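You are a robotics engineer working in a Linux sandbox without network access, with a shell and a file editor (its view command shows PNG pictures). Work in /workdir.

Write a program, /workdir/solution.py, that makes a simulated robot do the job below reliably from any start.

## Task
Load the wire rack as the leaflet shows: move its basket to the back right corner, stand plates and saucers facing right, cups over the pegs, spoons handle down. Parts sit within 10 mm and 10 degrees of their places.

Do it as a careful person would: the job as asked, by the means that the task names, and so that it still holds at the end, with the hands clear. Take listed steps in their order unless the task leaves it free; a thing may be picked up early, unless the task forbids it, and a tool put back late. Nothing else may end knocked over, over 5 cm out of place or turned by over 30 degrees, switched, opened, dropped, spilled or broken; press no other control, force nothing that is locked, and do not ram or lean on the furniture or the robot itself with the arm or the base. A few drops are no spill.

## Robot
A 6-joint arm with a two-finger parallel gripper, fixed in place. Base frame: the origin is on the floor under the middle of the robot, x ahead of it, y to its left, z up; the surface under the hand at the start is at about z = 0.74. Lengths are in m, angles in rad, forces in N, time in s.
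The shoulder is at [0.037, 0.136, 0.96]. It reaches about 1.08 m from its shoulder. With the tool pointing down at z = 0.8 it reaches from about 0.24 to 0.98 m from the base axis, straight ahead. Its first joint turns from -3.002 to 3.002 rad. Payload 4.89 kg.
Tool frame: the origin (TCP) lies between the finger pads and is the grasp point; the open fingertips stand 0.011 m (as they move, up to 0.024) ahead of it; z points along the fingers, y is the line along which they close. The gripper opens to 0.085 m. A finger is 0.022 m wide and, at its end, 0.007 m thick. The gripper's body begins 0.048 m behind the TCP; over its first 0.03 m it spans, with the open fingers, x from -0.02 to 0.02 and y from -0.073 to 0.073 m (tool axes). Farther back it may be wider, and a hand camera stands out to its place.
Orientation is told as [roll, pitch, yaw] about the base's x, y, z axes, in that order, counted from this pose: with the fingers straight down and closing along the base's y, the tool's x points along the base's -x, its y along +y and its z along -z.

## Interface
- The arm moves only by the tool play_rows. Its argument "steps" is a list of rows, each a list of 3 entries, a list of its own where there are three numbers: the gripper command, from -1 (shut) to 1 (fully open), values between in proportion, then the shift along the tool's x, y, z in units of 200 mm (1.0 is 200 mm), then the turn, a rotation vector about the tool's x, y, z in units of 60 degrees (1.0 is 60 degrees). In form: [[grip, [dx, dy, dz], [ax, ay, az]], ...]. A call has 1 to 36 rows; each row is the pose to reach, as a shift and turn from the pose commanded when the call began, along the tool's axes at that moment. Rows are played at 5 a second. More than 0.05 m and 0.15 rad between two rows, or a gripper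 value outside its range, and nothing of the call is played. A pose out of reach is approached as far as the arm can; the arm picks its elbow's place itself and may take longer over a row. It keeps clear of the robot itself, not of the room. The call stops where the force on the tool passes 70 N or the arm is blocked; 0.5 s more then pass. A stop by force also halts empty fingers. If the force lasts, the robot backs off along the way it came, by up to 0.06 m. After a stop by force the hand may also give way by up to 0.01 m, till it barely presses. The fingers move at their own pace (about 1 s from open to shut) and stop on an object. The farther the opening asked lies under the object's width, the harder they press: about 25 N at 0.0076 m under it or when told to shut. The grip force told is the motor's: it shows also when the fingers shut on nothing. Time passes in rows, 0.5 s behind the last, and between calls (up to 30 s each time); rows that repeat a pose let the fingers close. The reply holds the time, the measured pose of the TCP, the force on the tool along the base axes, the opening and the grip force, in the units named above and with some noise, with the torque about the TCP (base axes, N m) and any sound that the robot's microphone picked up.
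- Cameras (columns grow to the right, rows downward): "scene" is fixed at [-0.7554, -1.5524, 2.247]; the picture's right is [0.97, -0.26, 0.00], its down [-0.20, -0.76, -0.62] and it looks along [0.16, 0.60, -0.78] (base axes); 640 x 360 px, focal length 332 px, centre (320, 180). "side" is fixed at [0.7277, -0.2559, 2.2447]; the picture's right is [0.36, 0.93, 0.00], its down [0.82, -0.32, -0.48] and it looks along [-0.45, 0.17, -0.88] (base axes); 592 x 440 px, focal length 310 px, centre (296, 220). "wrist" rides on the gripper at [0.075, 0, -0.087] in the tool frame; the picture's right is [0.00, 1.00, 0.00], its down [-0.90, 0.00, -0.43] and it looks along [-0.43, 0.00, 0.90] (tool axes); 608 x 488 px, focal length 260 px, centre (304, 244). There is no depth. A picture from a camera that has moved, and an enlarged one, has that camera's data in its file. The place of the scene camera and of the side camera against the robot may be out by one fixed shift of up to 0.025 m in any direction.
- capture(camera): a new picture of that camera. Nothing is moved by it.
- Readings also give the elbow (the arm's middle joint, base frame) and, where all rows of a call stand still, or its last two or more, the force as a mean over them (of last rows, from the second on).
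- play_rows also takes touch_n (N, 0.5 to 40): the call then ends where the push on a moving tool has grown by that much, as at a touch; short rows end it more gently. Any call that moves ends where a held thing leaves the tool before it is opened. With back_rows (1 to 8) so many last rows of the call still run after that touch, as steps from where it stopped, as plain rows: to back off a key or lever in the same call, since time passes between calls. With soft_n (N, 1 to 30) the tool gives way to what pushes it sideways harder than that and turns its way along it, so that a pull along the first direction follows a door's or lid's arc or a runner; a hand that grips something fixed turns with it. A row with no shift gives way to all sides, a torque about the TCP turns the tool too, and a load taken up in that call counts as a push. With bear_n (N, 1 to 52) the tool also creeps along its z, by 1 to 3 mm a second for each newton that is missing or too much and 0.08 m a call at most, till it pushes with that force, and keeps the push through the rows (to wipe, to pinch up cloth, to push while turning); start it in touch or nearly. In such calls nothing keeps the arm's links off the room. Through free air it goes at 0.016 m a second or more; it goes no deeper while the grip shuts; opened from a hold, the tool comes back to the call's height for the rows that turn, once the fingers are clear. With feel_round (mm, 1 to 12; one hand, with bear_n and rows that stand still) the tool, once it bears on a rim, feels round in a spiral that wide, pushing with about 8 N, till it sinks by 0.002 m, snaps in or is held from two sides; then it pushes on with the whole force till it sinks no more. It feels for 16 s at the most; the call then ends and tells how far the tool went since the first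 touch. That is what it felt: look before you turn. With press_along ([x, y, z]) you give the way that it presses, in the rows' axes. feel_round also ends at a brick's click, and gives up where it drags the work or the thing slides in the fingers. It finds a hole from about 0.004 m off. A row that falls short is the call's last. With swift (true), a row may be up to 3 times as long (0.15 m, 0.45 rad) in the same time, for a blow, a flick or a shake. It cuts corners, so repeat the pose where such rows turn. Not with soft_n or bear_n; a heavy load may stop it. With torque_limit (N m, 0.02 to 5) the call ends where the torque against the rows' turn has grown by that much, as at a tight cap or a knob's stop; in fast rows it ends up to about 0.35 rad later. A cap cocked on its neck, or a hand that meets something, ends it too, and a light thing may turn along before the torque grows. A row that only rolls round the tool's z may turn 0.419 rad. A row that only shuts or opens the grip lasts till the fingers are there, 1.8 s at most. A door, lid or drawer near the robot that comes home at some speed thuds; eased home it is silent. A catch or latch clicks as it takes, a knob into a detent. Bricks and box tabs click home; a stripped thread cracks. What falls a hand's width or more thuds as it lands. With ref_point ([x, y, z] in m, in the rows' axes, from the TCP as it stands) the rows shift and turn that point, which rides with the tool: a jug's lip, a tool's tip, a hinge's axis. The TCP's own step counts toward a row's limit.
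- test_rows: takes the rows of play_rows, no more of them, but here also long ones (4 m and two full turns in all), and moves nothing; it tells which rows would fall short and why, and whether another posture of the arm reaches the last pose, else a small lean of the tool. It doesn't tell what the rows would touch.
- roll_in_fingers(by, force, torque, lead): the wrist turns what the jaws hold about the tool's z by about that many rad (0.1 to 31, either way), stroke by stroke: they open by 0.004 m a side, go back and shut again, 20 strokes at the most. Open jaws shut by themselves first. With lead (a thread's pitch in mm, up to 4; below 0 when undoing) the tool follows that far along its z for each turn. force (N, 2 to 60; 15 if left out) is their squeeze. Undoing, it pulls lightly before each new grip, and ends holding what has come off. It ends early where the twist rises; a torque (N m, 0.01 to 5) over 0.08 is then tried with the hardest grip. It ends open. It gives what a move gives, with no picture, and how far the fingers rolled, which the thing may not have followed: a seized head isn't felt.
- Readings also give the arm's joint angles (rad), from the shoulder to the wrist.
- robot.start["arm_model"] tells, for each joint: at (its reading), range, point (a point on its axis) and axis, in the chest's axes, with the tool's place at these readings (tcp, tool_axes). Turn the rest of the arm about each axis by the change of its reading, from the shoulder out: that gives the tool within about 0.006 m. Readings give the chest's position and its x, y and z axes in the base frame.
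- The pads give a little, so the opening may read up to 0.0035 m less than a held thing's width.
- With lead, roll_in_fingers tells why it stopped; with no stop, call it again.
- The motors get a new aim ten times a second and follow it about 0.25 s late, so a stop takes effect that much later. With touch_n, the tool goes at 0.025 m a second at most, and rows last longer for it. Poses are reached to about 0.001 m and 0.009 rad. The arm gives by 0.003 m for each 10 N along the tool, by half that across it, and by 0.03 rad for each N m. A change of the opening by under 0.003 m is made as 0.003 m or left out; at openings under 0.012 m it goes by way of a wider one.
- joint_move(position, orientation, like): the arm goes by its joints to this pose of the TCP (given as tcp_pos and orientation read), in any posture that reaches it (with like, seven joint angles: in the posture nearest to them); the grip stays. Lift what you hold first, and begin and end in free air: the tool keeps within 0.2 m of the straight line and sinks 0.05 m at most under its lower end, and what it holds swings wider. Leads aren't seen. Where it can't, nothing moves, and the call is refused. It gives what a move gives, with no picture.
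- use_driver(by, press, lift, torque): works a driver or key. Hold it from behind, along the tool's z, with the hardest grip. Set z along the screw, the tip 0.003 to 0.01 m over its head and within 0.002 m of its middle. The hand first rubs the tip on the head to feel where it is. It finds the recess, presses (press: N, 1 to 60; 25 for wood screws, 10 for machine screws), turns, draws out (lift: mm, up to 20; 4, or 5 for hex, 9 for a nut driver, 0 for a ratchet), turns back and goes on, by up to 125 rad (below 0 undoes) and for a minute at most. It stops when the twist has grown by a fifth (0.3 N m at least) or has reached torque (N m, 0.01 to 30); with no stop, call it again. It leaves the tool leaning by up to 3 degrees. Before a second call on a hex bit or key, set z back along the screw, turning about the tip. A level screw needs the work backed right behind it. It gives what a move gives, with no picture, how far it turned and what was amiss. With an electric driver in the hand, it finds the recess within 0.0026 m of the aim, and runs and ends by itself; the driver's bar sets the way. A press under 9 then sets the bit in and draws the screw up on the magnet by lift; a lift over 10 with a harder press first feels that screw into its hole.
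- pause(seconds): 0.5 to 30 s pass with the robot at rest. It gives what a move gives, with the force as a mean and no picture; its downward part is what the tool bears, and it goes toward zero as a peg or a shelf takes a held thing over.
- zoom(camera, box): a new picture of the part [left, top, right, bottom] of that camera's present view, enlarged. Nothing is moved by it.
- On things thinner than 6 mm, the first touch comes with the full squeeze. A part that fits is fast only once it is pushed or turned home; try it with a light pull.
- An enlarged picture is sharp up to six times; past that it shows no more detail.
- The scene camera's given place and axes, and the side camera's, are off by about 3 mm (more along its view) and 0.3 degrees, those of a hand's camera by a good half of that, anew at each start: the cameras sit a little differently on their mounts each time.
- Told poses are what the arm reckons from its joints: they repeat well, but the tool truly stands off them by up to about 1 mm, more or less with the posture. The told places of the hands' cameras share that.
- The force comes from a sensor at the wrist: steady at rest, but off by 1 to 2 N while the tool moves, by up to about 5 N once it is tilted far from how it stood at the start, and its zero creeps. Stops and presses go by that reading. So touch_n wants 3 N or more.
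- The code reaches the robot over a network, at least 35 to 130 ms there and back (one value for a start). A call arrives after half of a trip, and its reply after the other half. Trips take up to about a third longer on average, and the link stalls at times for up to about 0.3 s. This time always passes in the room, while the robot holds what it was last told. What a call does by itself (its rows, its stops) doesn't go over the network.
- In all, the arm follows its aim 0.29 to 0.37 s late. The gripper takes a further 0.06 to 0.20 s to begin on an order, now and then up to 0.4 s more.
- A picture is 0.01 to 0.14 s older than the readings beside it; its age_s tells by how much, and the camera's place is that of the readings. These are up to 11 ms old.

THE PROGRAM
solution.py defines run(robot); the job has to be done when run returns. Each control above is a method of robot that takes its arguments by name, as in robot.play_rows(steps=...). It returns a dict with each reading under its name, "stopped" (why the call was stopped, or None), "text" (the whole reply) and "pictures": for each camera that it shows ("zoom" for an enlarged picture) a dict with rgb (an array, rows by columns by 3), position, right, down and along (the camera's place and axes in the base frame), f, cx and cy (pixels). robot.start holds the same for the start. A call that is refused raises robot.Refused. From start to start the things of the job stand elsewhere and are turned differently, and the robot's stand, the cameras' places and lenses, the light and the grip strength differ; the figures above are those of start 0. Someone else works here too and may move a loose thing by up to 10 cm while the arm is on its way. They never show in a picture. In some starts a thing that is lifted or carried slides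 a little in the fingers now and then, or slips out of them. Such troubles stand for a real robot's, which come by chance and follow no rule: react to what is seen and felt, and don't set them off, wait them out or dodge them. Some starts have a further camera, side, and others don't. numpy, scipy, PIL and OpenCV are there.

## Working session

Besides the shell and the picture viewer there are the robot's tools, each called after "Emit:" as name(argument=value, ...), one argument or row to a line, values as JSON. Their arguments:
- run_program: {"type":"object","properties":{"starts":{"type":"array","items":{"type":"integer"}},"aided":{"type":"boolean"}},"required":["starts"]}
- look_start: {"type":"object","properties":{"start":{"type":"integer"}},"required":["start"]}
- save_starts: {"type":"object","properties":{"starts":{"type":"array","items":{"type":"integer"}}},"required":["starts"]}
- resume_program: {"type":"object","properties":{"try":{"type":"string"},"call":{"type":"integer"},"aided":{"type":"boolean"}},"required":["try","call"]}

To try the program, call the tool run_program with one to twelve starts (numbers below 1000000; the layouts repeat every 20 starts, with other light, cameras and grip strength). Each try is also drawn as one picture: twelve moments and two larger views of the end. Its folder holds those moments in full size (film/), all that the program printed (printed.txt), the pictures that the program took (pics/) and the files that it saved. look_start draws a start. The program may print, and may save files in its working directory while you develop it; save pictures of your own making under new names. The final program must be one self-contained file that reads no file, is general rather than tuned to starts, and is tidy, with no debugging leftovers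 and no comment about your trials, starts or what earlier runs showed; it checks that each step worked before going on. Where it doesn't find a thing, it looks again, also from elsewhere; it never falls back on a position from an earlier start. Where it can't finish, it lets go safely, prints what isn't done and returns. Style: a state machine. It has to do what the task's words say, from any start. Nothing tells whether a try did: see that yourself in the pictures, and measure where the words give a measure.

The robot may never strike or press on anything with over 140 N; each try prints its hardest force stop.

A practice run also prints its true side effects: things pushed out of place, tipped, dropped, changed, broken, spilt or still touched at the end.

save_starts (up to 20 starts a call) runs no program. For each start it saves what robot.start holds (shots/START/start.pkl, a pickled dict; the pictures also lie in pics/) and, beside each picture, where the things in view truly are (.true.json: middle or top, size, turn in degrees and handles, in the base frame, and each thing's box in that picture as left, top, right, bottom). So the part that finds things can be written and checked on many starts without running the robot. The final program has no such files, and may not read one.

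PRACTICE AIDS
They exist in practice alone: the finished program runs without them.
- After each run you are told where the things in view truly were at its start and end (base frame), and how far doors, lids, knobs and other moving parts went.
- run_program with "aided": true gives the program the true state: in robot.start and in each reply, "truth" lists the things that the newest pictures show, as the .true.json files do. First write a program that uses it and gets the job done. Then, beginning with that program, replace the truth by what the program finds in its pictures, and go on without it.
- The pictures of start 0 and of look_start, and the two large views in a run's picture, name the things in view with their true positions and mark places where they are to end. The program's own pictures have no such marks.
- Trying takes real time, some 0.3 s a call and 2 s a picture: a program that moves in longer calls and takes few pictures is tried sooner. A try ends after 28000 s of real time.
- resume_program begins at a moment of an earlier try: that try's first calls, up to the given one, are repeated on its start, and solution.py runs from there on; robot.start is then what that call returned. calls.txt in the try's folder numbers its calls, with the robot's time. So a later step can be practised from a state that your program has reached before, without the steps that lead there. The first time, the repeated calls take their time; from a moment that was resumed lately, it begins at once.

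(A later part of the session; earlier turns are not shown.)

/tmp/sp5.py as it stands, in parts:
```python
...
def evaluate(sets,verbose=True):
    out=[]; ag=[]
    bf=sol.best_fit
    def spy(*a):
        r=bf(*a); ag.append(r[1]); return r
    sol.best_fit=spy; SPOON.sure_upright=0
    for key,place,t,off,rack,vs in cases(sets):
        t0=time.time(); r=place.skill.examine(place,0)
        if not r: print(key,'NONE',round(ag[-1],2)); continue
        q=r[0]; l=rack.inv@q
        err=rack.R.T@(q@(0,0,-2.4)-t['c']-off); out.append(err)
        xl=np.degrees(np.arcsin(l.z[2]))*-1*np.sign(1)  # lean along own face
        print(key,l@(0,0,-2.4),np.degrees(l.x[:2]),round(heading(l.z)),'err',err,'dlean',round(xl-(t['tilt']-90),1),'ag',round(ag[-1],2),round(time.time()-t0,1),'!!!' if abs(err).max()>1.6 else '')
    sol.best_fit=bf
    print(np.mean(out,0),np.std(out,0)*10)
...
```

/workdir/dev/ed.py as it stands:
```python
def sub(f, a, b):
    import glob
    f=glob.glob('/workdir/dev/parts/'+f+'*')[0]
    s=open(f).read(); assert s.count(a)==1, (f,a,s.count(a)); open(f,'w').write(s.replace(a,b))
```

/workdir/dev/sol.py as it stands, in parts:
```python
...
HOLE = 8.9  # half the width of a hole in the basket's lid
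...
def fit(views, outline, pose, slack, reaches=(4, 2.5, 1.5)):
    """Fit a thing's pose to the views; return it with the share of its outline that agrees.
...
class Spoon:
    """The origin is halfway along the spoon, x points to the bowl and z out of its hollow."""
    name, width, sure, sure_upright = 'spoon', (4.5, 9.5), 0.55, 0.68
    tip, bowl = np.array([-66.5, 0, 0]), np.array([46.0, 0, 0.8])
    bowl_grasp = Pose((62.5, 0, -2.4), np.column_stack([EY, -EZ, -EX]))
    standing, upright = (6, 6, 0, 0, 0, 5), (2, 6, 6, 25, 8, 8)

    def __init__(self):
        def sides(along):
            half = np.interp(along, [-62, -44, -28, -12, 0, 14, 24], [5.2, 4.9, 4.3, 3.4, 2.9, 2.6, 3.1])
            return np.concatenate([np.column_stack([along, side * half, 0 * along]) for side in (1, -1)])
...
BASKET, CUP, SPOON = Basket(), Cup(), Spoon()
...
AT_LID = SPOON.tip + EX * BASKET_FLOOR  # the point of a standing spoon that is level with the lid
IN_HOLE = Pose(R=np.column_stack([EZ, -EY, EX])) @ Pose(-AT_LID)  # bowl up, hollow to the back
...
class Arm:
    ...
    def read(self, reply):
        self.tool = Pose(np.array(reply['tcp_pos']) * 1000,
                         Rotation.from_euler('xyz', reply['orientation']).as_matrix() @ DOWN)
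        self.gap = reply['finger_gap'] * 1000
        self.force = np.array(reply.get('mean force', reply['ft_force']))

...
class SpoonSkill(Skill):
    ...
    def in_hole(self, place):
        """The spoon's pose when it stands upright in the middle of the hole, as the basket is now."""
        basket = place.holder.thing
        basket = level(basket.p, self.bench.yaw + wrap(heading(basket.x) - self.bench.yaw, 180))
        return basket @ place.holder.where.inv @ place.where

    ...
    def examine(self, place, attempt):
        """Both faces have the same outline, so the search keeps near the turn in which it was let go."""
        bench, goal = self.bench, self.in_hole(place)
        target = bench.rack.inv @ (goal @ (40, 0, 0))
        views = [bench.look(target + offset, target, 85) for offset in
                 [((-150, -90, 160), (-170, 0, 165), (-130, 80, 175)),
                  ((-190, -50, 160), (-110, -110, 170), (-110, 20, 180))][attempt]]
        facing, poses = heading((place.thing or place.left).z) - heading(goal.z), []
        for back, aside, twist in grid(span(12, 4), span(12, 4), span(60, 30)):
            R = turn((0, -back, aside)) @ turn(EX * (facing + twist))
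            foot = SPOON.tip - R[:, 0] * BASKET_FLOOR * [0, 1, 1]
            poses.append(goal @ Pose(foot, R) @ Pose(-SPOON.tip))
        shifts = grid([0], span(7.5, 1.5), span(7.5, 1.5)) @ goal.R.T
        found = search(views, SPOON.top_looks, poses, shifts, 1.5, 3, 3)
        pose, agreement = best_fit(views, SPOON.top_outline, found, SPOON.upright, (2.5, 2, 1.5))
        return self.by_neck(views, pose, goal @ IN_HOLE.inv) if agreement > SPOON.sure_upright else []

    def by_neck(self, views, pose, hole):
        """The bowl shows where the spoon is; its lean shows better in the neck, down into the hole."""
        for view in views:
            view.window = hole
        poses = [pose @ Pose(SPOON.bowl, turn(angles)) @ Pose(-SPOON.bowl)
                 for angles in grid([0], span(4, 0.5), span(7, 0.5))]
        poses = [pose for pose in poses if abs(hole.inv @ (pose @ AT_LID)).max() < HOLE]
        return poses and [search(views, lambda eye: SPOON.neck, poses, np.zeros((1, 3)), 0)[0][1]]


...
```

```bash
cd /workdir && python3 - <<'EOF'
exec(open('/workdir/dev/ed.py').read())
sub('60','''        return self.by_neck(views, pose, goal @ IN_HOLE.inv) if agreement > SPOON.sure_upright else []

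    def by_neck(self, views, pose, hole):
        """The bowl shows where the spoon is; its lean shows better in the neck, down into the hole."""
        for view in views:
            view.window = hole
''','''        return self.by_neck(views, pose, place) if agreement > SPOON.sure_upright else []

    def by_neck(self, views, pose, place):
        """The bowl shows where the spoon is; its lean shows better in the neck, down into the hole."""
        place.holder.thing = fit(views, BASKET.outline, place.holder.thing, (3, 3, 0.5, 0, 0, 1), (4, 3, 2, 1.5))[0]
        hole = self.in_hole(place) @ IN_HOLE.inv
        for view in views:
            view.window = hole
''')
sub('60','''if abs(hole.inv @ (pose @ AT_LID)).max() < HOLE]''','''if np.all(abs(hole.inv @ (pose @ AT_LID))[:2] < (HOLE - 1, HOLE - 2))]''')
sub('40',"0.55, 0.68","0.55, 0.62")
EOF
sed -i "s/round(ag\[-1\],2),round(time/round(ag[-1],2),'lid',(place.skill.in_hole(place)@IN_HOLE.inv).inv@(q@AT_LID),round(time/" /tmp/sp5.py
(python3 /tmp/sp5.py "[(19,6),(19,15)]" > /tmp/o1 &  sleep 2; python3 /tmp/sp5.py "[(18,11),(16,0)]" > /tmp/o2; wait); cat /tmp/o1; grep -E '!!!|^\[|NONE' /tmp/o2
```

```text
(19, 6, 94) [111.1 -16.9  88.9] [9.  8.6] 157 err [ 1.4 -0.  -0.7] dlean 1.0 ag 0.83 lid [ 5.4  5.3 -2.3] 4.7 
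(19, 6, 99) [110.5 -21.   89.6] [ 7.8 -0.5] -2 err [ 0.1 -0.3 -1.3] dlean -0.2 ag 0.73 lid [ 7.3 -1.1 -2.1] 3.5 
(19, 6, 104) [111.5 -22.4  90.4] [ 3.4 -0. ] -1 err [ 1.2 -0.2 -0.3] dlean -0.6 ag 0.8 lid [ 7.1 -2.6 -0.9] 2.7 
(19, 6, 109) [111.7 -19.5  89.8] [ 3.7 -0.4] 0 err [ 1.3 -0.2 -0.9] dlean -1.3 ag 0.8 lid [ 7.5  0.3 -1.4] 2.8 
(19, 6, 114) [111.4 -21.   89.3] [ 5.6 -0.4] -2 err [ 1.1 -0.2 -1.3] dlean 0.6 ag 0.79 lid [ 7.3 -1.  -2. ] 2.6 
(19, 6, 119) [111.8 -19.1  90.3] [ 3.1 -0.4] -1 err [ 0.8 -0.5 -0.4] dlean -0.8 ag 0.8 lid [ 7.4  0.9 -1. ] 2.5 
(19, 6, 124) [111.2 -20.6  90.3] [ 4.3 -0.3] 0 err [ 1.7 -0.4 -0.4] dlean -0.7 ag 0.79 lid [ 7.4 -0.6 -1. ] 2.5 !!!
(19, 6, 129) [111.1 -20.8  89.7] [ 4.7 -0.4] -1 err [ 0.7 -0.  -1.1] dlean -0.3 ag 0.75 lid [ 7.7 -0.8 -1.8] 2.6 
(19, 6, 136) [ 110.8 -149.6   87.8] [ 9.3 11.4] 163 err [ 1.2 -0.1 -1. ] dlean 0.2 ag 0.88 lid [ 5.8  5.2 -3.6] 2.4 
(19, 6, 141) [ 109.6 -153.7   89.3] [ 6.7 -0.5] -1 err [ 0.7 -0.8 -1.2] dlean -0.3 ag 0.86 lid [ 7.4 -1.8 -2. ] 2.8 
(19, 6, 146) [ 110.4 -151.3   89.5] [ 4.4 -0.5] 1 err [-0.  -0.5 -1.3] dlean -0.6 ag 0.89 lid [ 7.5  0.9 -2. ] 2.7 
(19, 6, 157) [113.7 -58.1  88. ] [  9.2 -10.2] 179 err [ 1.3 -0.6 -1.1] dlean 1.4 ag 0.77 lid [ 7.  -1.4 -3.4] 3.0 
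(19, 6, 162) [110.2 -62.6  90.1] [4.1 0.1] 0 err [-0.3  0.4 -0.6] dlean 0.1 ag 0.8 lid [ 6.9 -3.3 -1.2] 2.6 
(19, 6, 165) [110.3 -62.6  90.4] [ 3.5 -0.3] 0 err [-0.2  0.4 -0.3] dlean -0.5 ag 0.83 lid [ 7.2 -3.2 -0.9] 3.0 
(19, 6, 173) [110.9 -62.7  90.3] [2.9 0.1] -1 err [ 0.7 -0.2 -0.5] dlean -1.1 ag 0.75 lid [ 7.4 -3.2 -1. ] 4.1 
(19, 6, 176) [110.8 -63.2  90.6] [2.5 0.3] 0 err [ 0.6 -0.7 -0.2] dlean -1.5 ag 0.8 lid [ 7.6 -3.5 -0.9] 4.3 
(19, 6, 181) [109.8 -59.8  90.3] [ 4.  -0.1] -1 err [-0.5  0.  -0.7] dlean -0.0 ag 0.8 lid [ 6.9 -0.3 -1.3] 4.3 
(19, 6, 189) [ 112.5 -116.4   87.2] [10.3  9.6] 167 err [ 0.5 -0.1 -2.3] dlean -1.0 ag 0.86 lid [ 6.   1.8 -3.8] 4.4 !!!
(19, 6, 194) [ 110.1 -115.9   89.8] [ 5.1 -0.4] 0 err [ 0.2  0.2 -0.8] dlean -0.9 ag 0.76 lid [ 7.3  0.1 -1.5] 3.6 
(19, 6, 219) [110.4 -22.6  89.8] [ 5.1 -0.4] 1 err [ 1.   0.1 -0.9] dlean -0.9 ag 0.76 lid [ 7.  -0.7 -1.6] 2.7 
(19, 6, 222) [ 109.7 -153.2   89.9] [ 4.8 -0.3] 0 err [ 0.4  0.3 -0.9] dlean -0.2 ag 0.89 lid [ 7.2  0.9 -1.6] 2.7 
(19, 6, 225) [109.7 -60.4  90.3] [4.1 0. ] -1 err [-0.6 -0.1 -0.5] dlean 0.1 ag 0.77 lid [ 6.6 -0.2 -1.1] 3.7 
(19, 6, 228) [110.9 -60.6  90.3] [ 2.4 -0.4] 1 err [ 0.6 -0.4 -0.4] dlean -1.6 ag 0.82 lid [ 7.7 -0.3 -1.1] 3.8 
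(19, 15, 94) [110.2 -14.8  88.1] [10.4 -1.5] -168 err [-0.5 -0.3 -0.9] dlean 0.1 ag 0.89 lid [ 5.9  3.2 -2.2] 2.5 
(19, 15, 99) [107.6 -20.   89.6] [ 4.6 -0.1] -1 err [-1.  -0.6 -0.3] dlean -0.4 ag 0.9 lid [ 7.  -1.5 -1.1] 2.6 
(19, 15, 107) [ 109.9 -153.1   86.7] [ 10.1 -13.8] -179 err [-0.  -0.5 -0.3] dlean 0.9 ag 0.85 lid [ 6.1 -4.9 -3.9] 3.5 
(19, 15, 112) [ 107.5 -151.9   89.3] [4.6 0.2] 0 err [-0.5  0.5 -0.6] dlean -0.4 ag 0.9 lid [ 7.  -1.7 -1.4] 3.1 
(19, 15, 120) [110.2 -55.6  87. ] [ 11.  -10.6] 179 err [-0.7 -0.1 -0.8] dlean -0.4 ag 0.8 lid [ 6.  -1.2 -3.3] 4.3 
(19, 15, 125) [106.9 -57.6  89.8] [ 5. -0.] 0 err [-0.8 -0.1 -0.1] dlean 0.0 ag 0.83 lid [ 6.8 -0.6 -0.9] 4.3 
(19, 15, 128) [107.2 -57.8  89.3] [5.7 0.1] 2 err [-0.6 -0.2 -0.6] dlean 0.7 ag 0.83 lid [ 7.  -0.7 -1.4] 4.2 
(19, 15, 163) [108.2 -21.2  89.3] [3.8 0.2] -1 err [-0.6 -0.8 -0.6] dlean -1.2 ag 0.9 lid [ 7.5 -1.8 -1.3] 4.2 
(19, 15, 166) [ 107.3 -152.8   89.6] [ 4.6 -0.2] 0 err [-0.8 -0.4 -0.4] dlean -0.4 ag 0.89 lid [ 6.8 -1.4 -1.1] 3.8 
[ 0.3 -0.2 -0.7] [7.8 3.4 4.5]
(18, 11, 31) [103.6 -13.8  89.9] [0.4 3.4] 1 err [-2.   0.  -0.2] dlean 0.4 ag 0.94 lid [ 1.1  6.  -0.8] 2.4 !!!
(16, 0, 226) [ 110.4 -115.2   87.3] [10.4  8.6] 169 err [-0.7  0.7 -1.8] dlean 0.2 ag 0.88 lid [ 6.1  2.5 -3.1] 2.9 !!!
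[-0.6 -0.1 -0.8] [5.8 4.9 4.1]
```

```bash
cd /workdir && ls dev dev/parts runs | head -100 && wc -l dev/parts/*.py && cat dev/parts/00_head.py dev/parts/10_geometry.py dev/parts/15_hand.py
```

```text
dev:
aided.py
build.py
collect1.py
dv.py
ed.py
fitrack.py
lib0.py
lib1.py
logger.py
mont.py
parts
parts_v1
r.py
resume.py
sol.py
tools.py
trace.py

dev/parts:
00_head.py
10_geometry.py
15_hand.py
20_vision.py
30_rack.py
40_parts.py
50_arm.py
55_bench.py
60_skills.py
70_machine.py

runs:
002_start1
003_start0
004_start0
005_start0
006_start0
007_start0
008_start0
009_start0
010_start0
011_start1
011_start2
011_start3
011_start4
011_start5
011_start6
012_start0
013_start10
013_start11
013_start12
013_start13
013_start14
013_start7
013_start8
013_start9
014_start0
014_start10
014_start15
014_start2
014_start6
014_start8
015_start0
016_start0
016_start11
017_start11
018_start11
019_start15
019_start6
   11 dev/parts/00_head.py
   96 dev/parts/10_geometry.py
   35 dev/parts/15_hand.py
  206 dev/parts/20_vision.py
   76 dev/parts/30_rack.py
  166 dev/parts/40_parts.py
  134 dev/parts/50_arm.py
  106 dev/parts/55_bench.py
  376 dev/parts/60_skills.py
  144 dev/parts/70_machine.py
 1350 total
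"""Load the wire rack as its leaflet shows: basket, plates and saucers, cups, spoons.

Lengths are in mm and angles in degrees. The rack's frame has x to the back, y to the left and
z up from the board that it stands on. Every thing is found by fitting its outline to pictures
of the hand's camera: before it is gripped, in the hand, and after it is let go.
"""
import cv2
import numpy as np
from scipy.ndimage import map_coordinates
from scipy.spatial.transform import Rotation

# ---------------------------------------------------------------- geometry

EX, EY, EZ = np.eye(3)
DOWN = np.diag([-1.0, 1.0, -1.0])  # tool axes with the fingers straight down


def turn(vector):
    """Rotation matrix of a rotation vector in degrees."""
    return Rotation.from_rotvec(np.array(vector, float), degrees=True).as_matrix()


def turn_of(matrix):
    return Rotation.from_matrix(matrix).as_rotvec(degrees=True)


def unit(v):
    return v / np.maximum(np.linalg.norm(v, axis=-1, keepdims=True), 1e-9)


def angle_between(a, b):
    return np.degrees(np.arccos(np.clip(unit(a) @ unit(b), -1, 1)))


def swing(a, b):
    """The shortest rotation that takes direction a to direction b."""
    return turn(unit(np.cross(a, b)) * angle_between(a, b))


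def wrap(angle, period=360):
    return (angle + period / 2) % period - period / 2


def heading(v):
    return np.degrees(np.arctan2(v[1], v[0]))


def grid(*axes):
    return np.stack(np.meshgrid(*axes, indexing='ij'), -1).reshape(-1, len(axes)).astype(float)


def span(reach, step):
    return np.arange(-reach, reach + step / 2, step)


def stroke(a, b, spacing):
    """Evenly spread points between a and b, and the line's direction at each."""
    a, b = np.array(a, float), np.array(b, float)
    count = max(2, int(np.linalg.norm(b - a) / spacing))
    return a + (b - a) * (np.arange(count)[:, None] + 0.5) / count, np.tile(b - a, (count, 1))


def arc(radius, z=0.0, start=0, end=360, count=36):
    """Points of a circle round the z axis."""
    a = np.radians(start + (end - start) * (np.arange(count) + 0.5) / count)
    return np.column_stack([radius * np.cos(a), radius * np.sin(a), np.full(count, z)])


class Pose:
    """A rigid placement; @ applies it to another pose or to points."""

    def __init__(self, p=(0, 0, 0), R=np.eye(3)):
        self.p, self.R = np.array(p, float), R

    def __matmul__(self, other):
        if isinstance(other, Pose):
            return Pose(self @ other.p, self.R @ other.R)
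        return np.asarray(other, float) @ self.R.T + self.p

    def __add__(self, shift):
        return Pose(self.p + shift, self.R)

    def __sub__(self, shift):
        return Pose(self.p - shift, self.R)

    @property
    def inv(self):
        return Pose(-self.p @ self.R, self.R.T)

    x = property(lambda self: self.R[:, 0])
    y = property(lambda self: self.R[:, 1])
    z = property(lambda self: self.R[:, 2])

    def nudged(self, six):
        """Shifted along and turned about its own axes."""
        return self @ Pose(six[:3], turn(six[3:]))

    def turned_about(self, point, R):
        return Pose(point + R @ (self.p - point), R @ self.R)


def distance(a, b):
    return np.linalg.norm(a.p - b.p)


def level(p, yaw=0.0):
    return Pose(p, turn(EZ * yaw))
# ---------------------------------------------------------------- the hand's shape

def finger_reach(gap):
    """How far the fingertips stand ahead of the TCP at this opening."""
    return 24.3 - 13.3 * (gap / 85) ** 2.3


def hand_boxes(gap):
    """Lowest and highest corners of boxes round the hand's half on the tool's +y side."""
    pad, tip = gap / 2, finger_reach(gap)
    return np.array([
        [(-11, pad, tip - 8), (11, pad + 7, tip)],
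        [(-11, pad, tip - 38), (11, pad + 13.5, tip - 8)],
        [(-13, pad, tip - 46), (13, pad + 22, tip - 38)],
        [(-13, pad, tip - 62), (13, pad + 31, tip - 46)],
        [(-20, 0, -56), (20, min(pad + 45, 73), tip - 62)],
        [(-20, 0, -100), (20, 66 + gap / 12, -56)],
        [(-38, 0, -220), (38, 38, -100)],
        [(-55, 0, -124), (-30, 17, -87)],
        [(38, 0, -130), (98, 15, -86)]])


def hand_corners(gap):
    corners = np.concatenate([grid(*box.T) for box in hand_boxes(gap)])
    return np.concatenate([corners, corners * [1, -1, 1]])


def clearance(tool, gap, points):
    """The least distance from the hand to the points."""
    local = tool.inv @ points
    local = local[np.linalg.norm(local, axis=1) < 250]
    local[:, 1] = abs(local[:, 1])
    boxes = hand_boxes(gap)
    outside = np.maximum(boxes[:, 0] - local[:, None], local[:, None] - boxes[:, 1])
    return np.linalg.norm(np.maximum(outside, 0), axis=-1).min(initial=100)
```

```bash
cd /workdir && cat dev/parts/20_vision.py dev/parts/30_rack.py
```

```text
# ---------------------------------------------------------------- pictures and outline fitting

HOLE = 8.9  # half the width of a hole in the basket's lid


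class View:
    """A picture of the hand's camera, with the camera's and the tool's pose."""

    def __init__(self, picture, tool, gap, mount):
        self.rgb = cv2.GaussianBlur(picture['rgb'].astype(np.float32), (0, 0), 0.7)
        axes = np.column_stack([picture['right'], picture['down'], picture['along']])
        self.told = Pose(np.array(picture['position']) * 1000, Rotation.from_matrix(axes).as_matrix())
        self.camera = self.told.nudged(mount)
        self.f, self.centre = picture['f'], np.array([picture['cx'], picture['cy']])
        self.size = np.array(self.rgb.shape[1::-1])
        self.tool, self.gap, self.channels = tool, gap, {}
        self.window = None  # the pose of a hole, if what lies under it shows only through it

    def project(self, points):
        """Pixels of the points, and how many pixels a millimetre makes there."""
        local = (points - self.camera.p) @ self.camera.R
        scale = self.f / np.maximum(local[..., 2], 1.0)
        return self.centre + local[..., :2] * scale[..., None], scale

    def sees(self, points):
        """Whether the points are in the picture, and hidden neither by the hand nor beside the window."""
        pixels = self.project(points)[0]
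        seen = np.all((pixels > 3) & (pixels < self.size - 3), -1)
        eye = self.tool.inv @ self.camera.p
        ray = self.tool.inv @ points - eye
        for face in (12.0, -12.0):
            share = (face - eye[0]) / np.minimum(ray[..., 0], -1e-6)
            y = abs(eye[1] + share * ray[..., 1]) - self.gap / 2
            z = eye[2] + share * ray[..., 2]
            back = finger_reach(self.gap) - z
            seen &= ~((share < 1) & (back > -2) & ((y > -2) | (z < -48)) & (y < 16 + 0.7 * back))
        if self.window:
            local, eye = self.window.inv @ points, self.window.inv @ self.camera.p
            crossing = local + (eye - local) * local[..., 2:] / (local[..., 2:] - eye[2])
            seen &= (local[..., 2] > 0) | (abs(crossing).max(-1) < HOLE - 0.7)
        return seen

    def channel(self, name, blur=0):
        """A measure of brightness or colour for each pixel, free of exposure and colour cast."""
        if blur and (name, blur) not in self.channels:
            self.channels[name, blur] = cv2.GaussianBlur(self.channel(name), (0, 0), blur)
        if (name, blur) not in self.channels:
            few = self.rgb[::4, ::4].reshape(-1, 3)
            grey = few[few.min(1) > 0.6 * few.max(1)]
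            grey = grey if len(grey) > 200 else few
            white = grey[grey[:, 1] >= np.percentile(grey[:, 1], 90)].mean(0)
            r, g, b = np.moveaxis(self.rgb / np.maximum(white, 20), -1, 0)
            self.channels[name, 0] = CHANNELS[name](r, g, b).astype(np.float32)
        return self.channels[name, blur]

    def sample(self, name, pixels, blur=0):
        return map_coordinates(self.channel(name, blur), np.moveaxis(pixels[..., ::-1] - 0.5, -1, 0),
                               order=1, mode='nearest')


CHANNELS = {
    'light': lambda r, g, b: np.log(np.minimum(np.minimum(r, g), b) + 0.15),
    'busy': lambda r, g, b: np.tanh(6 * np.hypot(*np.gradient(CHANNELS['light'](r, g, b)))),
    'plain': lambda r, g, b: np.minimum(np.minimum(r, g), b),
    'white': lambda r, g, b: np.clip(np.minimum(np.minimum(r, g), b) * 2.5, 0, 1),
    'red': lambda r, g, b: np.clip((r - 1.4 * g) / (r + g + 0.1) * 4, 0, 1),
    'teal': lambda r, g, b: np.clip((np.minimum(g, b) - r) / (r + g + 0.1) * 6, 0, 1),
    'yellow': lambda r, g, b: np.clip((g - b) / (g + b + 0.1) * 2, 0, 1),
    'blue': lambda r, g, b: (b - r) / (b + r + 0.1) * 2 - 0.5 * np.log(r + 0.15),
    'pale': lambda r, g, b: (b - g) / (b + g + 0.1) * 2,
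}


def mean_seen(values, seen):
    """Mean of the seen values along the last axis, drawn toward 0 where few are seen."""
    return (values * seen).sum(-1) / np.maximum(seen.sum(-1), seen.shape[-1] / 2)


class Patch:
    """Points on a thing at which a channel is high, or low if the weight is negative."""

    def __init__(self, channel, points, weight=1.0):
        self.channel, self.points, self.weight = channel, points, weight

    def score(self, view, pose, shifts, step):
        points = pose @ self.points + shifts[:, None]
        return self.weight * mean_seen(view.sample(self.channel, view.project(points)[0]), view.sees(points))


class Marks:
    """Samples along lines that show on a thing, in the thing's own frame.

    A line with a width is a stripe in which the channel is high. One without is an edge, with
    the channel high on the side that `across` points to, or on either side if not `signed`.
    """

    def __init__(self, channel, points, along, across=None, width=0.0, signed=True, least=0.12):
        self.channel, self.points, self.along = channel, points, unit(along)
        self.across = np.cross(EZ, self.along) if across is None else unit(across)
        self.width, self.signed, self.least = width, signed, least

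    @classmethod
    def straight(cls, channel, segments, spacing, **kind):
        points, along = zip(*(stroke(a, b, spacing) for a, b in segments))
        return cls(channel, np.concatenate(points), np.concatenate(along), **kind)

    def shown(self, view, pose, points):
        """The samples' pixels, their lines' normals in the picture and the scale there."""
        pixels, scale = view.project(points)
        normal = unit(view.project(points + self.along @ pose.R.T)[0] - pixels)[..., ::-1] * [1, -1]
        if self.signed and not self.width:
            side = view.project(points + self.across @ pose.R.T)[0] - pixels
            normal *= np.where((side * normal).sum(-1, keepdims=True) < 0, -1, 1)
        return pixels, normal, scale[..., None]

    def strength(self, view, pixels, normal, scale, blur=0):
        """How strongly the line shows at these pixels."""
        def at(offset):
            return view.sample(self.channel, pixels + normal * offset, blur)

        reach = 1.5 + blur
        if not self.width:
            step = at(reach) - at(-reach)
            return step if self.signed else abs(step)
        inner = np.maximum(self.width / 2 * scale - 1.2 - blur, 0)
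        rise, fall = at(-inner) - at(-inner - 2 * reach), at(inner) - at(inner + 2 * reach)
        return 0.75 * np.minimum(rise, fall) + 0.25 * np.maximum(rise, fall) * (rise * fall > 0)

    def score(self, view, pose, shifts, step):
        points = pose @ self.points + shifts[:, None]
        blur = round(min(step * view.project(pose.p + shifts.mean(0))[1] / 3, 5))
        strength = self.strength(view, *self.shown(view, pose, points), blur)
        return mean_seen(np.tanh(np.maximum(strength, 0) / (1.5 * self.least)), view.sees(points))

    def match(self, view, pose, reach):
        """The number of seen samples; those with a line near them; its pixel, normal and scale."""
        points, offsets = pose @ self.points, np.linspace(-reach, reach, 41)
        pixels, normal, scale = self.shown(view, pose, points)
        trials = pixels[:, None] + normal[:, None] * (offsets * scale)[..., None]
        strength = self.strength(view, trials, normal[:, None], scale[:, None])
        middle = strength[:, 1:-1]
        peaks = middle * (middle >= strength[:, :-2]) * (middle >= strength[:, 2:]) * (middle > self.least)
        best = np.argmax(peaks * (1 - 0.5 * (offsets[1:-1] / reach) ** 2), 1) + 1
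        seen = view.sees(points)
        found = seen & (peaks.max(1, initial=0) > 0)
        return seen.sum(), self.points[found], trials[found, best[found]], normal[found], scale[found, 0]


def misfit(view, pose, matches):
    """How far, in mm, matched samples lie from their lines in the picture."""
    _, points, target, normal, scale = matches
    return ((view.project(pose @ points)[0] - target) * normal).sum(1) / scale


def search(views, looks, poses, shifts, step, count=1, apart=20):
    """The best few of all shifts of all poses, as (score, pose), no two with shifts near each other.

    `looks(eye)` gives the thing's marks and patches as seen from a point in its frame.
    """
    scores = np.array([sum(item.score(view, pose, shifts, step) for view in views
                           for item in looks((pose + shifts.mean(0)).inv @ view.camera.p))
                       for pose in poses]) / len(views)
    top, found = scores.max(0), []
    while len(found) < count and np.isfinite(top.max()):
        best = top.argmax()
        found.append((top[best], poses[scores[:, best].argmax()] + shifts[best]))
        top[np.linalg.norm(shifts - shifts[best], axis=1) < apart] = -np.inf
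    return found


def solve(residuals, values, slack, outlier):
    """Least squares that discounts residuals beyond `outlier` and draws each value toward 0."""
    for _ in range(4):
        errors = residuals(values)
        slopes = np.column_stack([(residuals(values + step) - errors) / 0.01 for step in np.eye(len(values)) * 0.01])
        weighted = slopes.T / (1 + (errors / outlier) ** 2)
        values = values - np.linalg.solve(weighted @ slopes + np.diag(4 / slack ** 2),
                                          weighted @ errors + 4 * values / slack ** 2)
    return values


def fit(views, outline, pose, slack, reaches=(4, 2.5, 1.5)):
    """Fit a thing's pose to the views; return it with the share of its outline that agrees.

    `outline(eye)` gives the thing's marks as seen from a point in its frame; `slack` tells how
    freely it may shift along and turn about its axes.
    """
    def matches(now, reach):
        return [(view, marks.match(view, now, reach))
                for view in views for marks in outline(now.inv @ view.camera.p)]

    def residuals(six):
        now = pose.nudged(six)
        return np.concatenate([misfit(view, now, m) for view, m in found])

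    six = np.zeros(6)
    for reach in reaches:
        found = matches(pose.nudged(six), reach)
        six = solve(residuals, six, np.maximum(slack, 1e-3), reach / 4)
    found = matches(pose.nudged(six), 1.5)
    return pose.nudged(six), (abs(residuals(six)) < 0.8).sum() / max(sum(m[0] for _, m in found), 20)


def best_fit(views, outline, found, slack, reaches):
    """Fit each pose that a search found; return the one that agrees best, and how well."""
    return max((fit(views, outline, pose, slack, reaches) for _, pose in found), key=lambda item: item[1])
# ---------------------------------------------------------------- the rack

WIRE_PITCH = 18.0
FLOOR, MID_RAIL, RIM = 18.3, 53.0, 88.0
TINE_ROWS, TINE_BAR, TINE_TOP, TINE_LEAN = (-24.0, -92.0), 32.5, 104.0, 0.09
TINES = 148.4 - 31.0 * np.arange(7)
FLOOR_WIRES = [[(-125, y, FLOOR), (125, y, FLOOR)] for y in span(162, WIRE_PITCH)]
FRAME_WIRES = (
    [[(x, -165, 15), (x, 165, 15)] for x in (-128, -45, 45, 128)]
    + [[(x, -175, z), (x, 175, z)] for x in (-140, 140) for z in (MID_RAIL, RIM)]
    + [[(-135, y, z), (135, y, z)] for y in (-180, 180) for z in (MID_RAIL, RIM)]
    + [[(x, -50, TINE_BAR), (x, 155, TINE_BAR)] for x in TINE_ROWS]
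    + [[(x, y, TINE_BAR), (x, y + TINE_LEAN * (TINE_TOP - TINE_BAR), TINE_TOP)]
       for x in TINE_ROWS for y in TINES])
FLOOR_MARKS = Marks.straight('light', FLOOR_WIRES, 20, width=3.6, least=0.2)
FRAME_MARKS = Marks.straight('light', FRAME_WIRES, 16, width=4.0, least=0.2)
RACK_HANDLE = [Patch('teal', grid([-143], span(45, 10), [RIM]), 0.4),
               Patch('teal', grid([-143], [-66, -58, 58, 66], [RIM]), -0.4)]
RACK_HULL = np.concatenate([stroke(a, b, 4)[0] + EZ * 2 for a, b in FRAME_WIRES]
                           + [stroke(a, b, 8)[0] for a, b in FLOOR_WIRES]
                           + [grid(span(130, 6), [-187, 187], [4, 14, 24])])


def rack_outline(eye):
    return [FLOOR_MARKS, FRAME_MARKS]


def rack_looks(eye):
    return [FLOOR_MARKS, FRAME_MARKS, FRAME_MARKS, *RACK_HANDLE]


def search_rack(view, board_z):
    """Rough pose of the rack: from the even pitch of its floor wires, then from all its wires."""
    cell, count = 3.0, 384
    middle = view.camera.p[:2] - view.tool.x[:2] * 150
    axis = (np.arange(count) - count / 2) * cell
    ground = grid(middle[0] + axis, middle[1] + axis, [board_z + FLOOR])
    flat = view.sample('light', view.project(ground)[0]).reshape(count, count)
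    flat = np.clip(flat - cv2.GaussianBlur(flat, (0, 0), 3), -0.15, 0.15) * view.sees(ground).reshape(count, count)
    best = (0, 0, 0)
    for yaw in range(0, 180, 2):
        phase = (ground @ turn(EZ * yaw)[:, 1]).reshape(count, count) * 2 * np.pi / WIRE_PITCH
        waves = [cv2.blur(flat * wave(phase), (40, 40)) for wave in (np.cos, np.sin)]
        power = cv2.blur(np.hypot(*waves), (60, 60))
        best = max(best, (power.max(), yaw, power.argmax()))
    spot = ground[best[2]] - EZ * FLOOR
    pose = level(spot, heading(spot) + wrap(best[1] - heading(spot), 180))
    pose = fit([view], lambda eye: [FLOOR_MARKS], pose, (0, 10, 5, 0, 0, 3), (9, 6, 4, 2))[0]
    return fit([view], rack_outline, recount_wires([view], pose, 6), (10, 10, 5, 0, 0, 3))


def recount_wires(views, rack, most):
    """Slide a pose that fits the floor wires along them, and across them by whole wires, to fit the rest."""
    shifts = grid(span(15 * most, 2), span(most, 1) * WIRE_PITCH, [0]) @ rack.R.T
    return search(views, rack_looks, [rack], shifts, 2)[0][1]


def calibrate(views, rack):
    """Fit the rack and the camera's true seat on the hand together, from differing views."""
    def apply(values):
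        for view in views:
            view.camera = view.told.nudged(values[:6])
        return rack @ level(values[6:9], values[9])

    def residuals(values):
        pose = apply(values)
        return np.concatenate([misfit(view, pose, m) for view, m in found])

    values = np.zeros(10)
    for stage, reach in enumerate((8, 7, 6, 4, 3, 4, 3, 2, 1.5)):
        if stage == 5:
            values[6:9] = rack.inv @ recount_wires(views, apply(values), 3).p
        pose = apply(values)
        found = [(view, marks.match(view, pose, reach)) for view in views for marks in (FLOOR_MARKS, FRAME_MARKS)]
        values = solve(residuals, values, np.array([4, 4, 4, 0.4, 0.4, 0.4, 100, 100, 20, 5]), reach / 4)
    return apply(values), values[:6]
```

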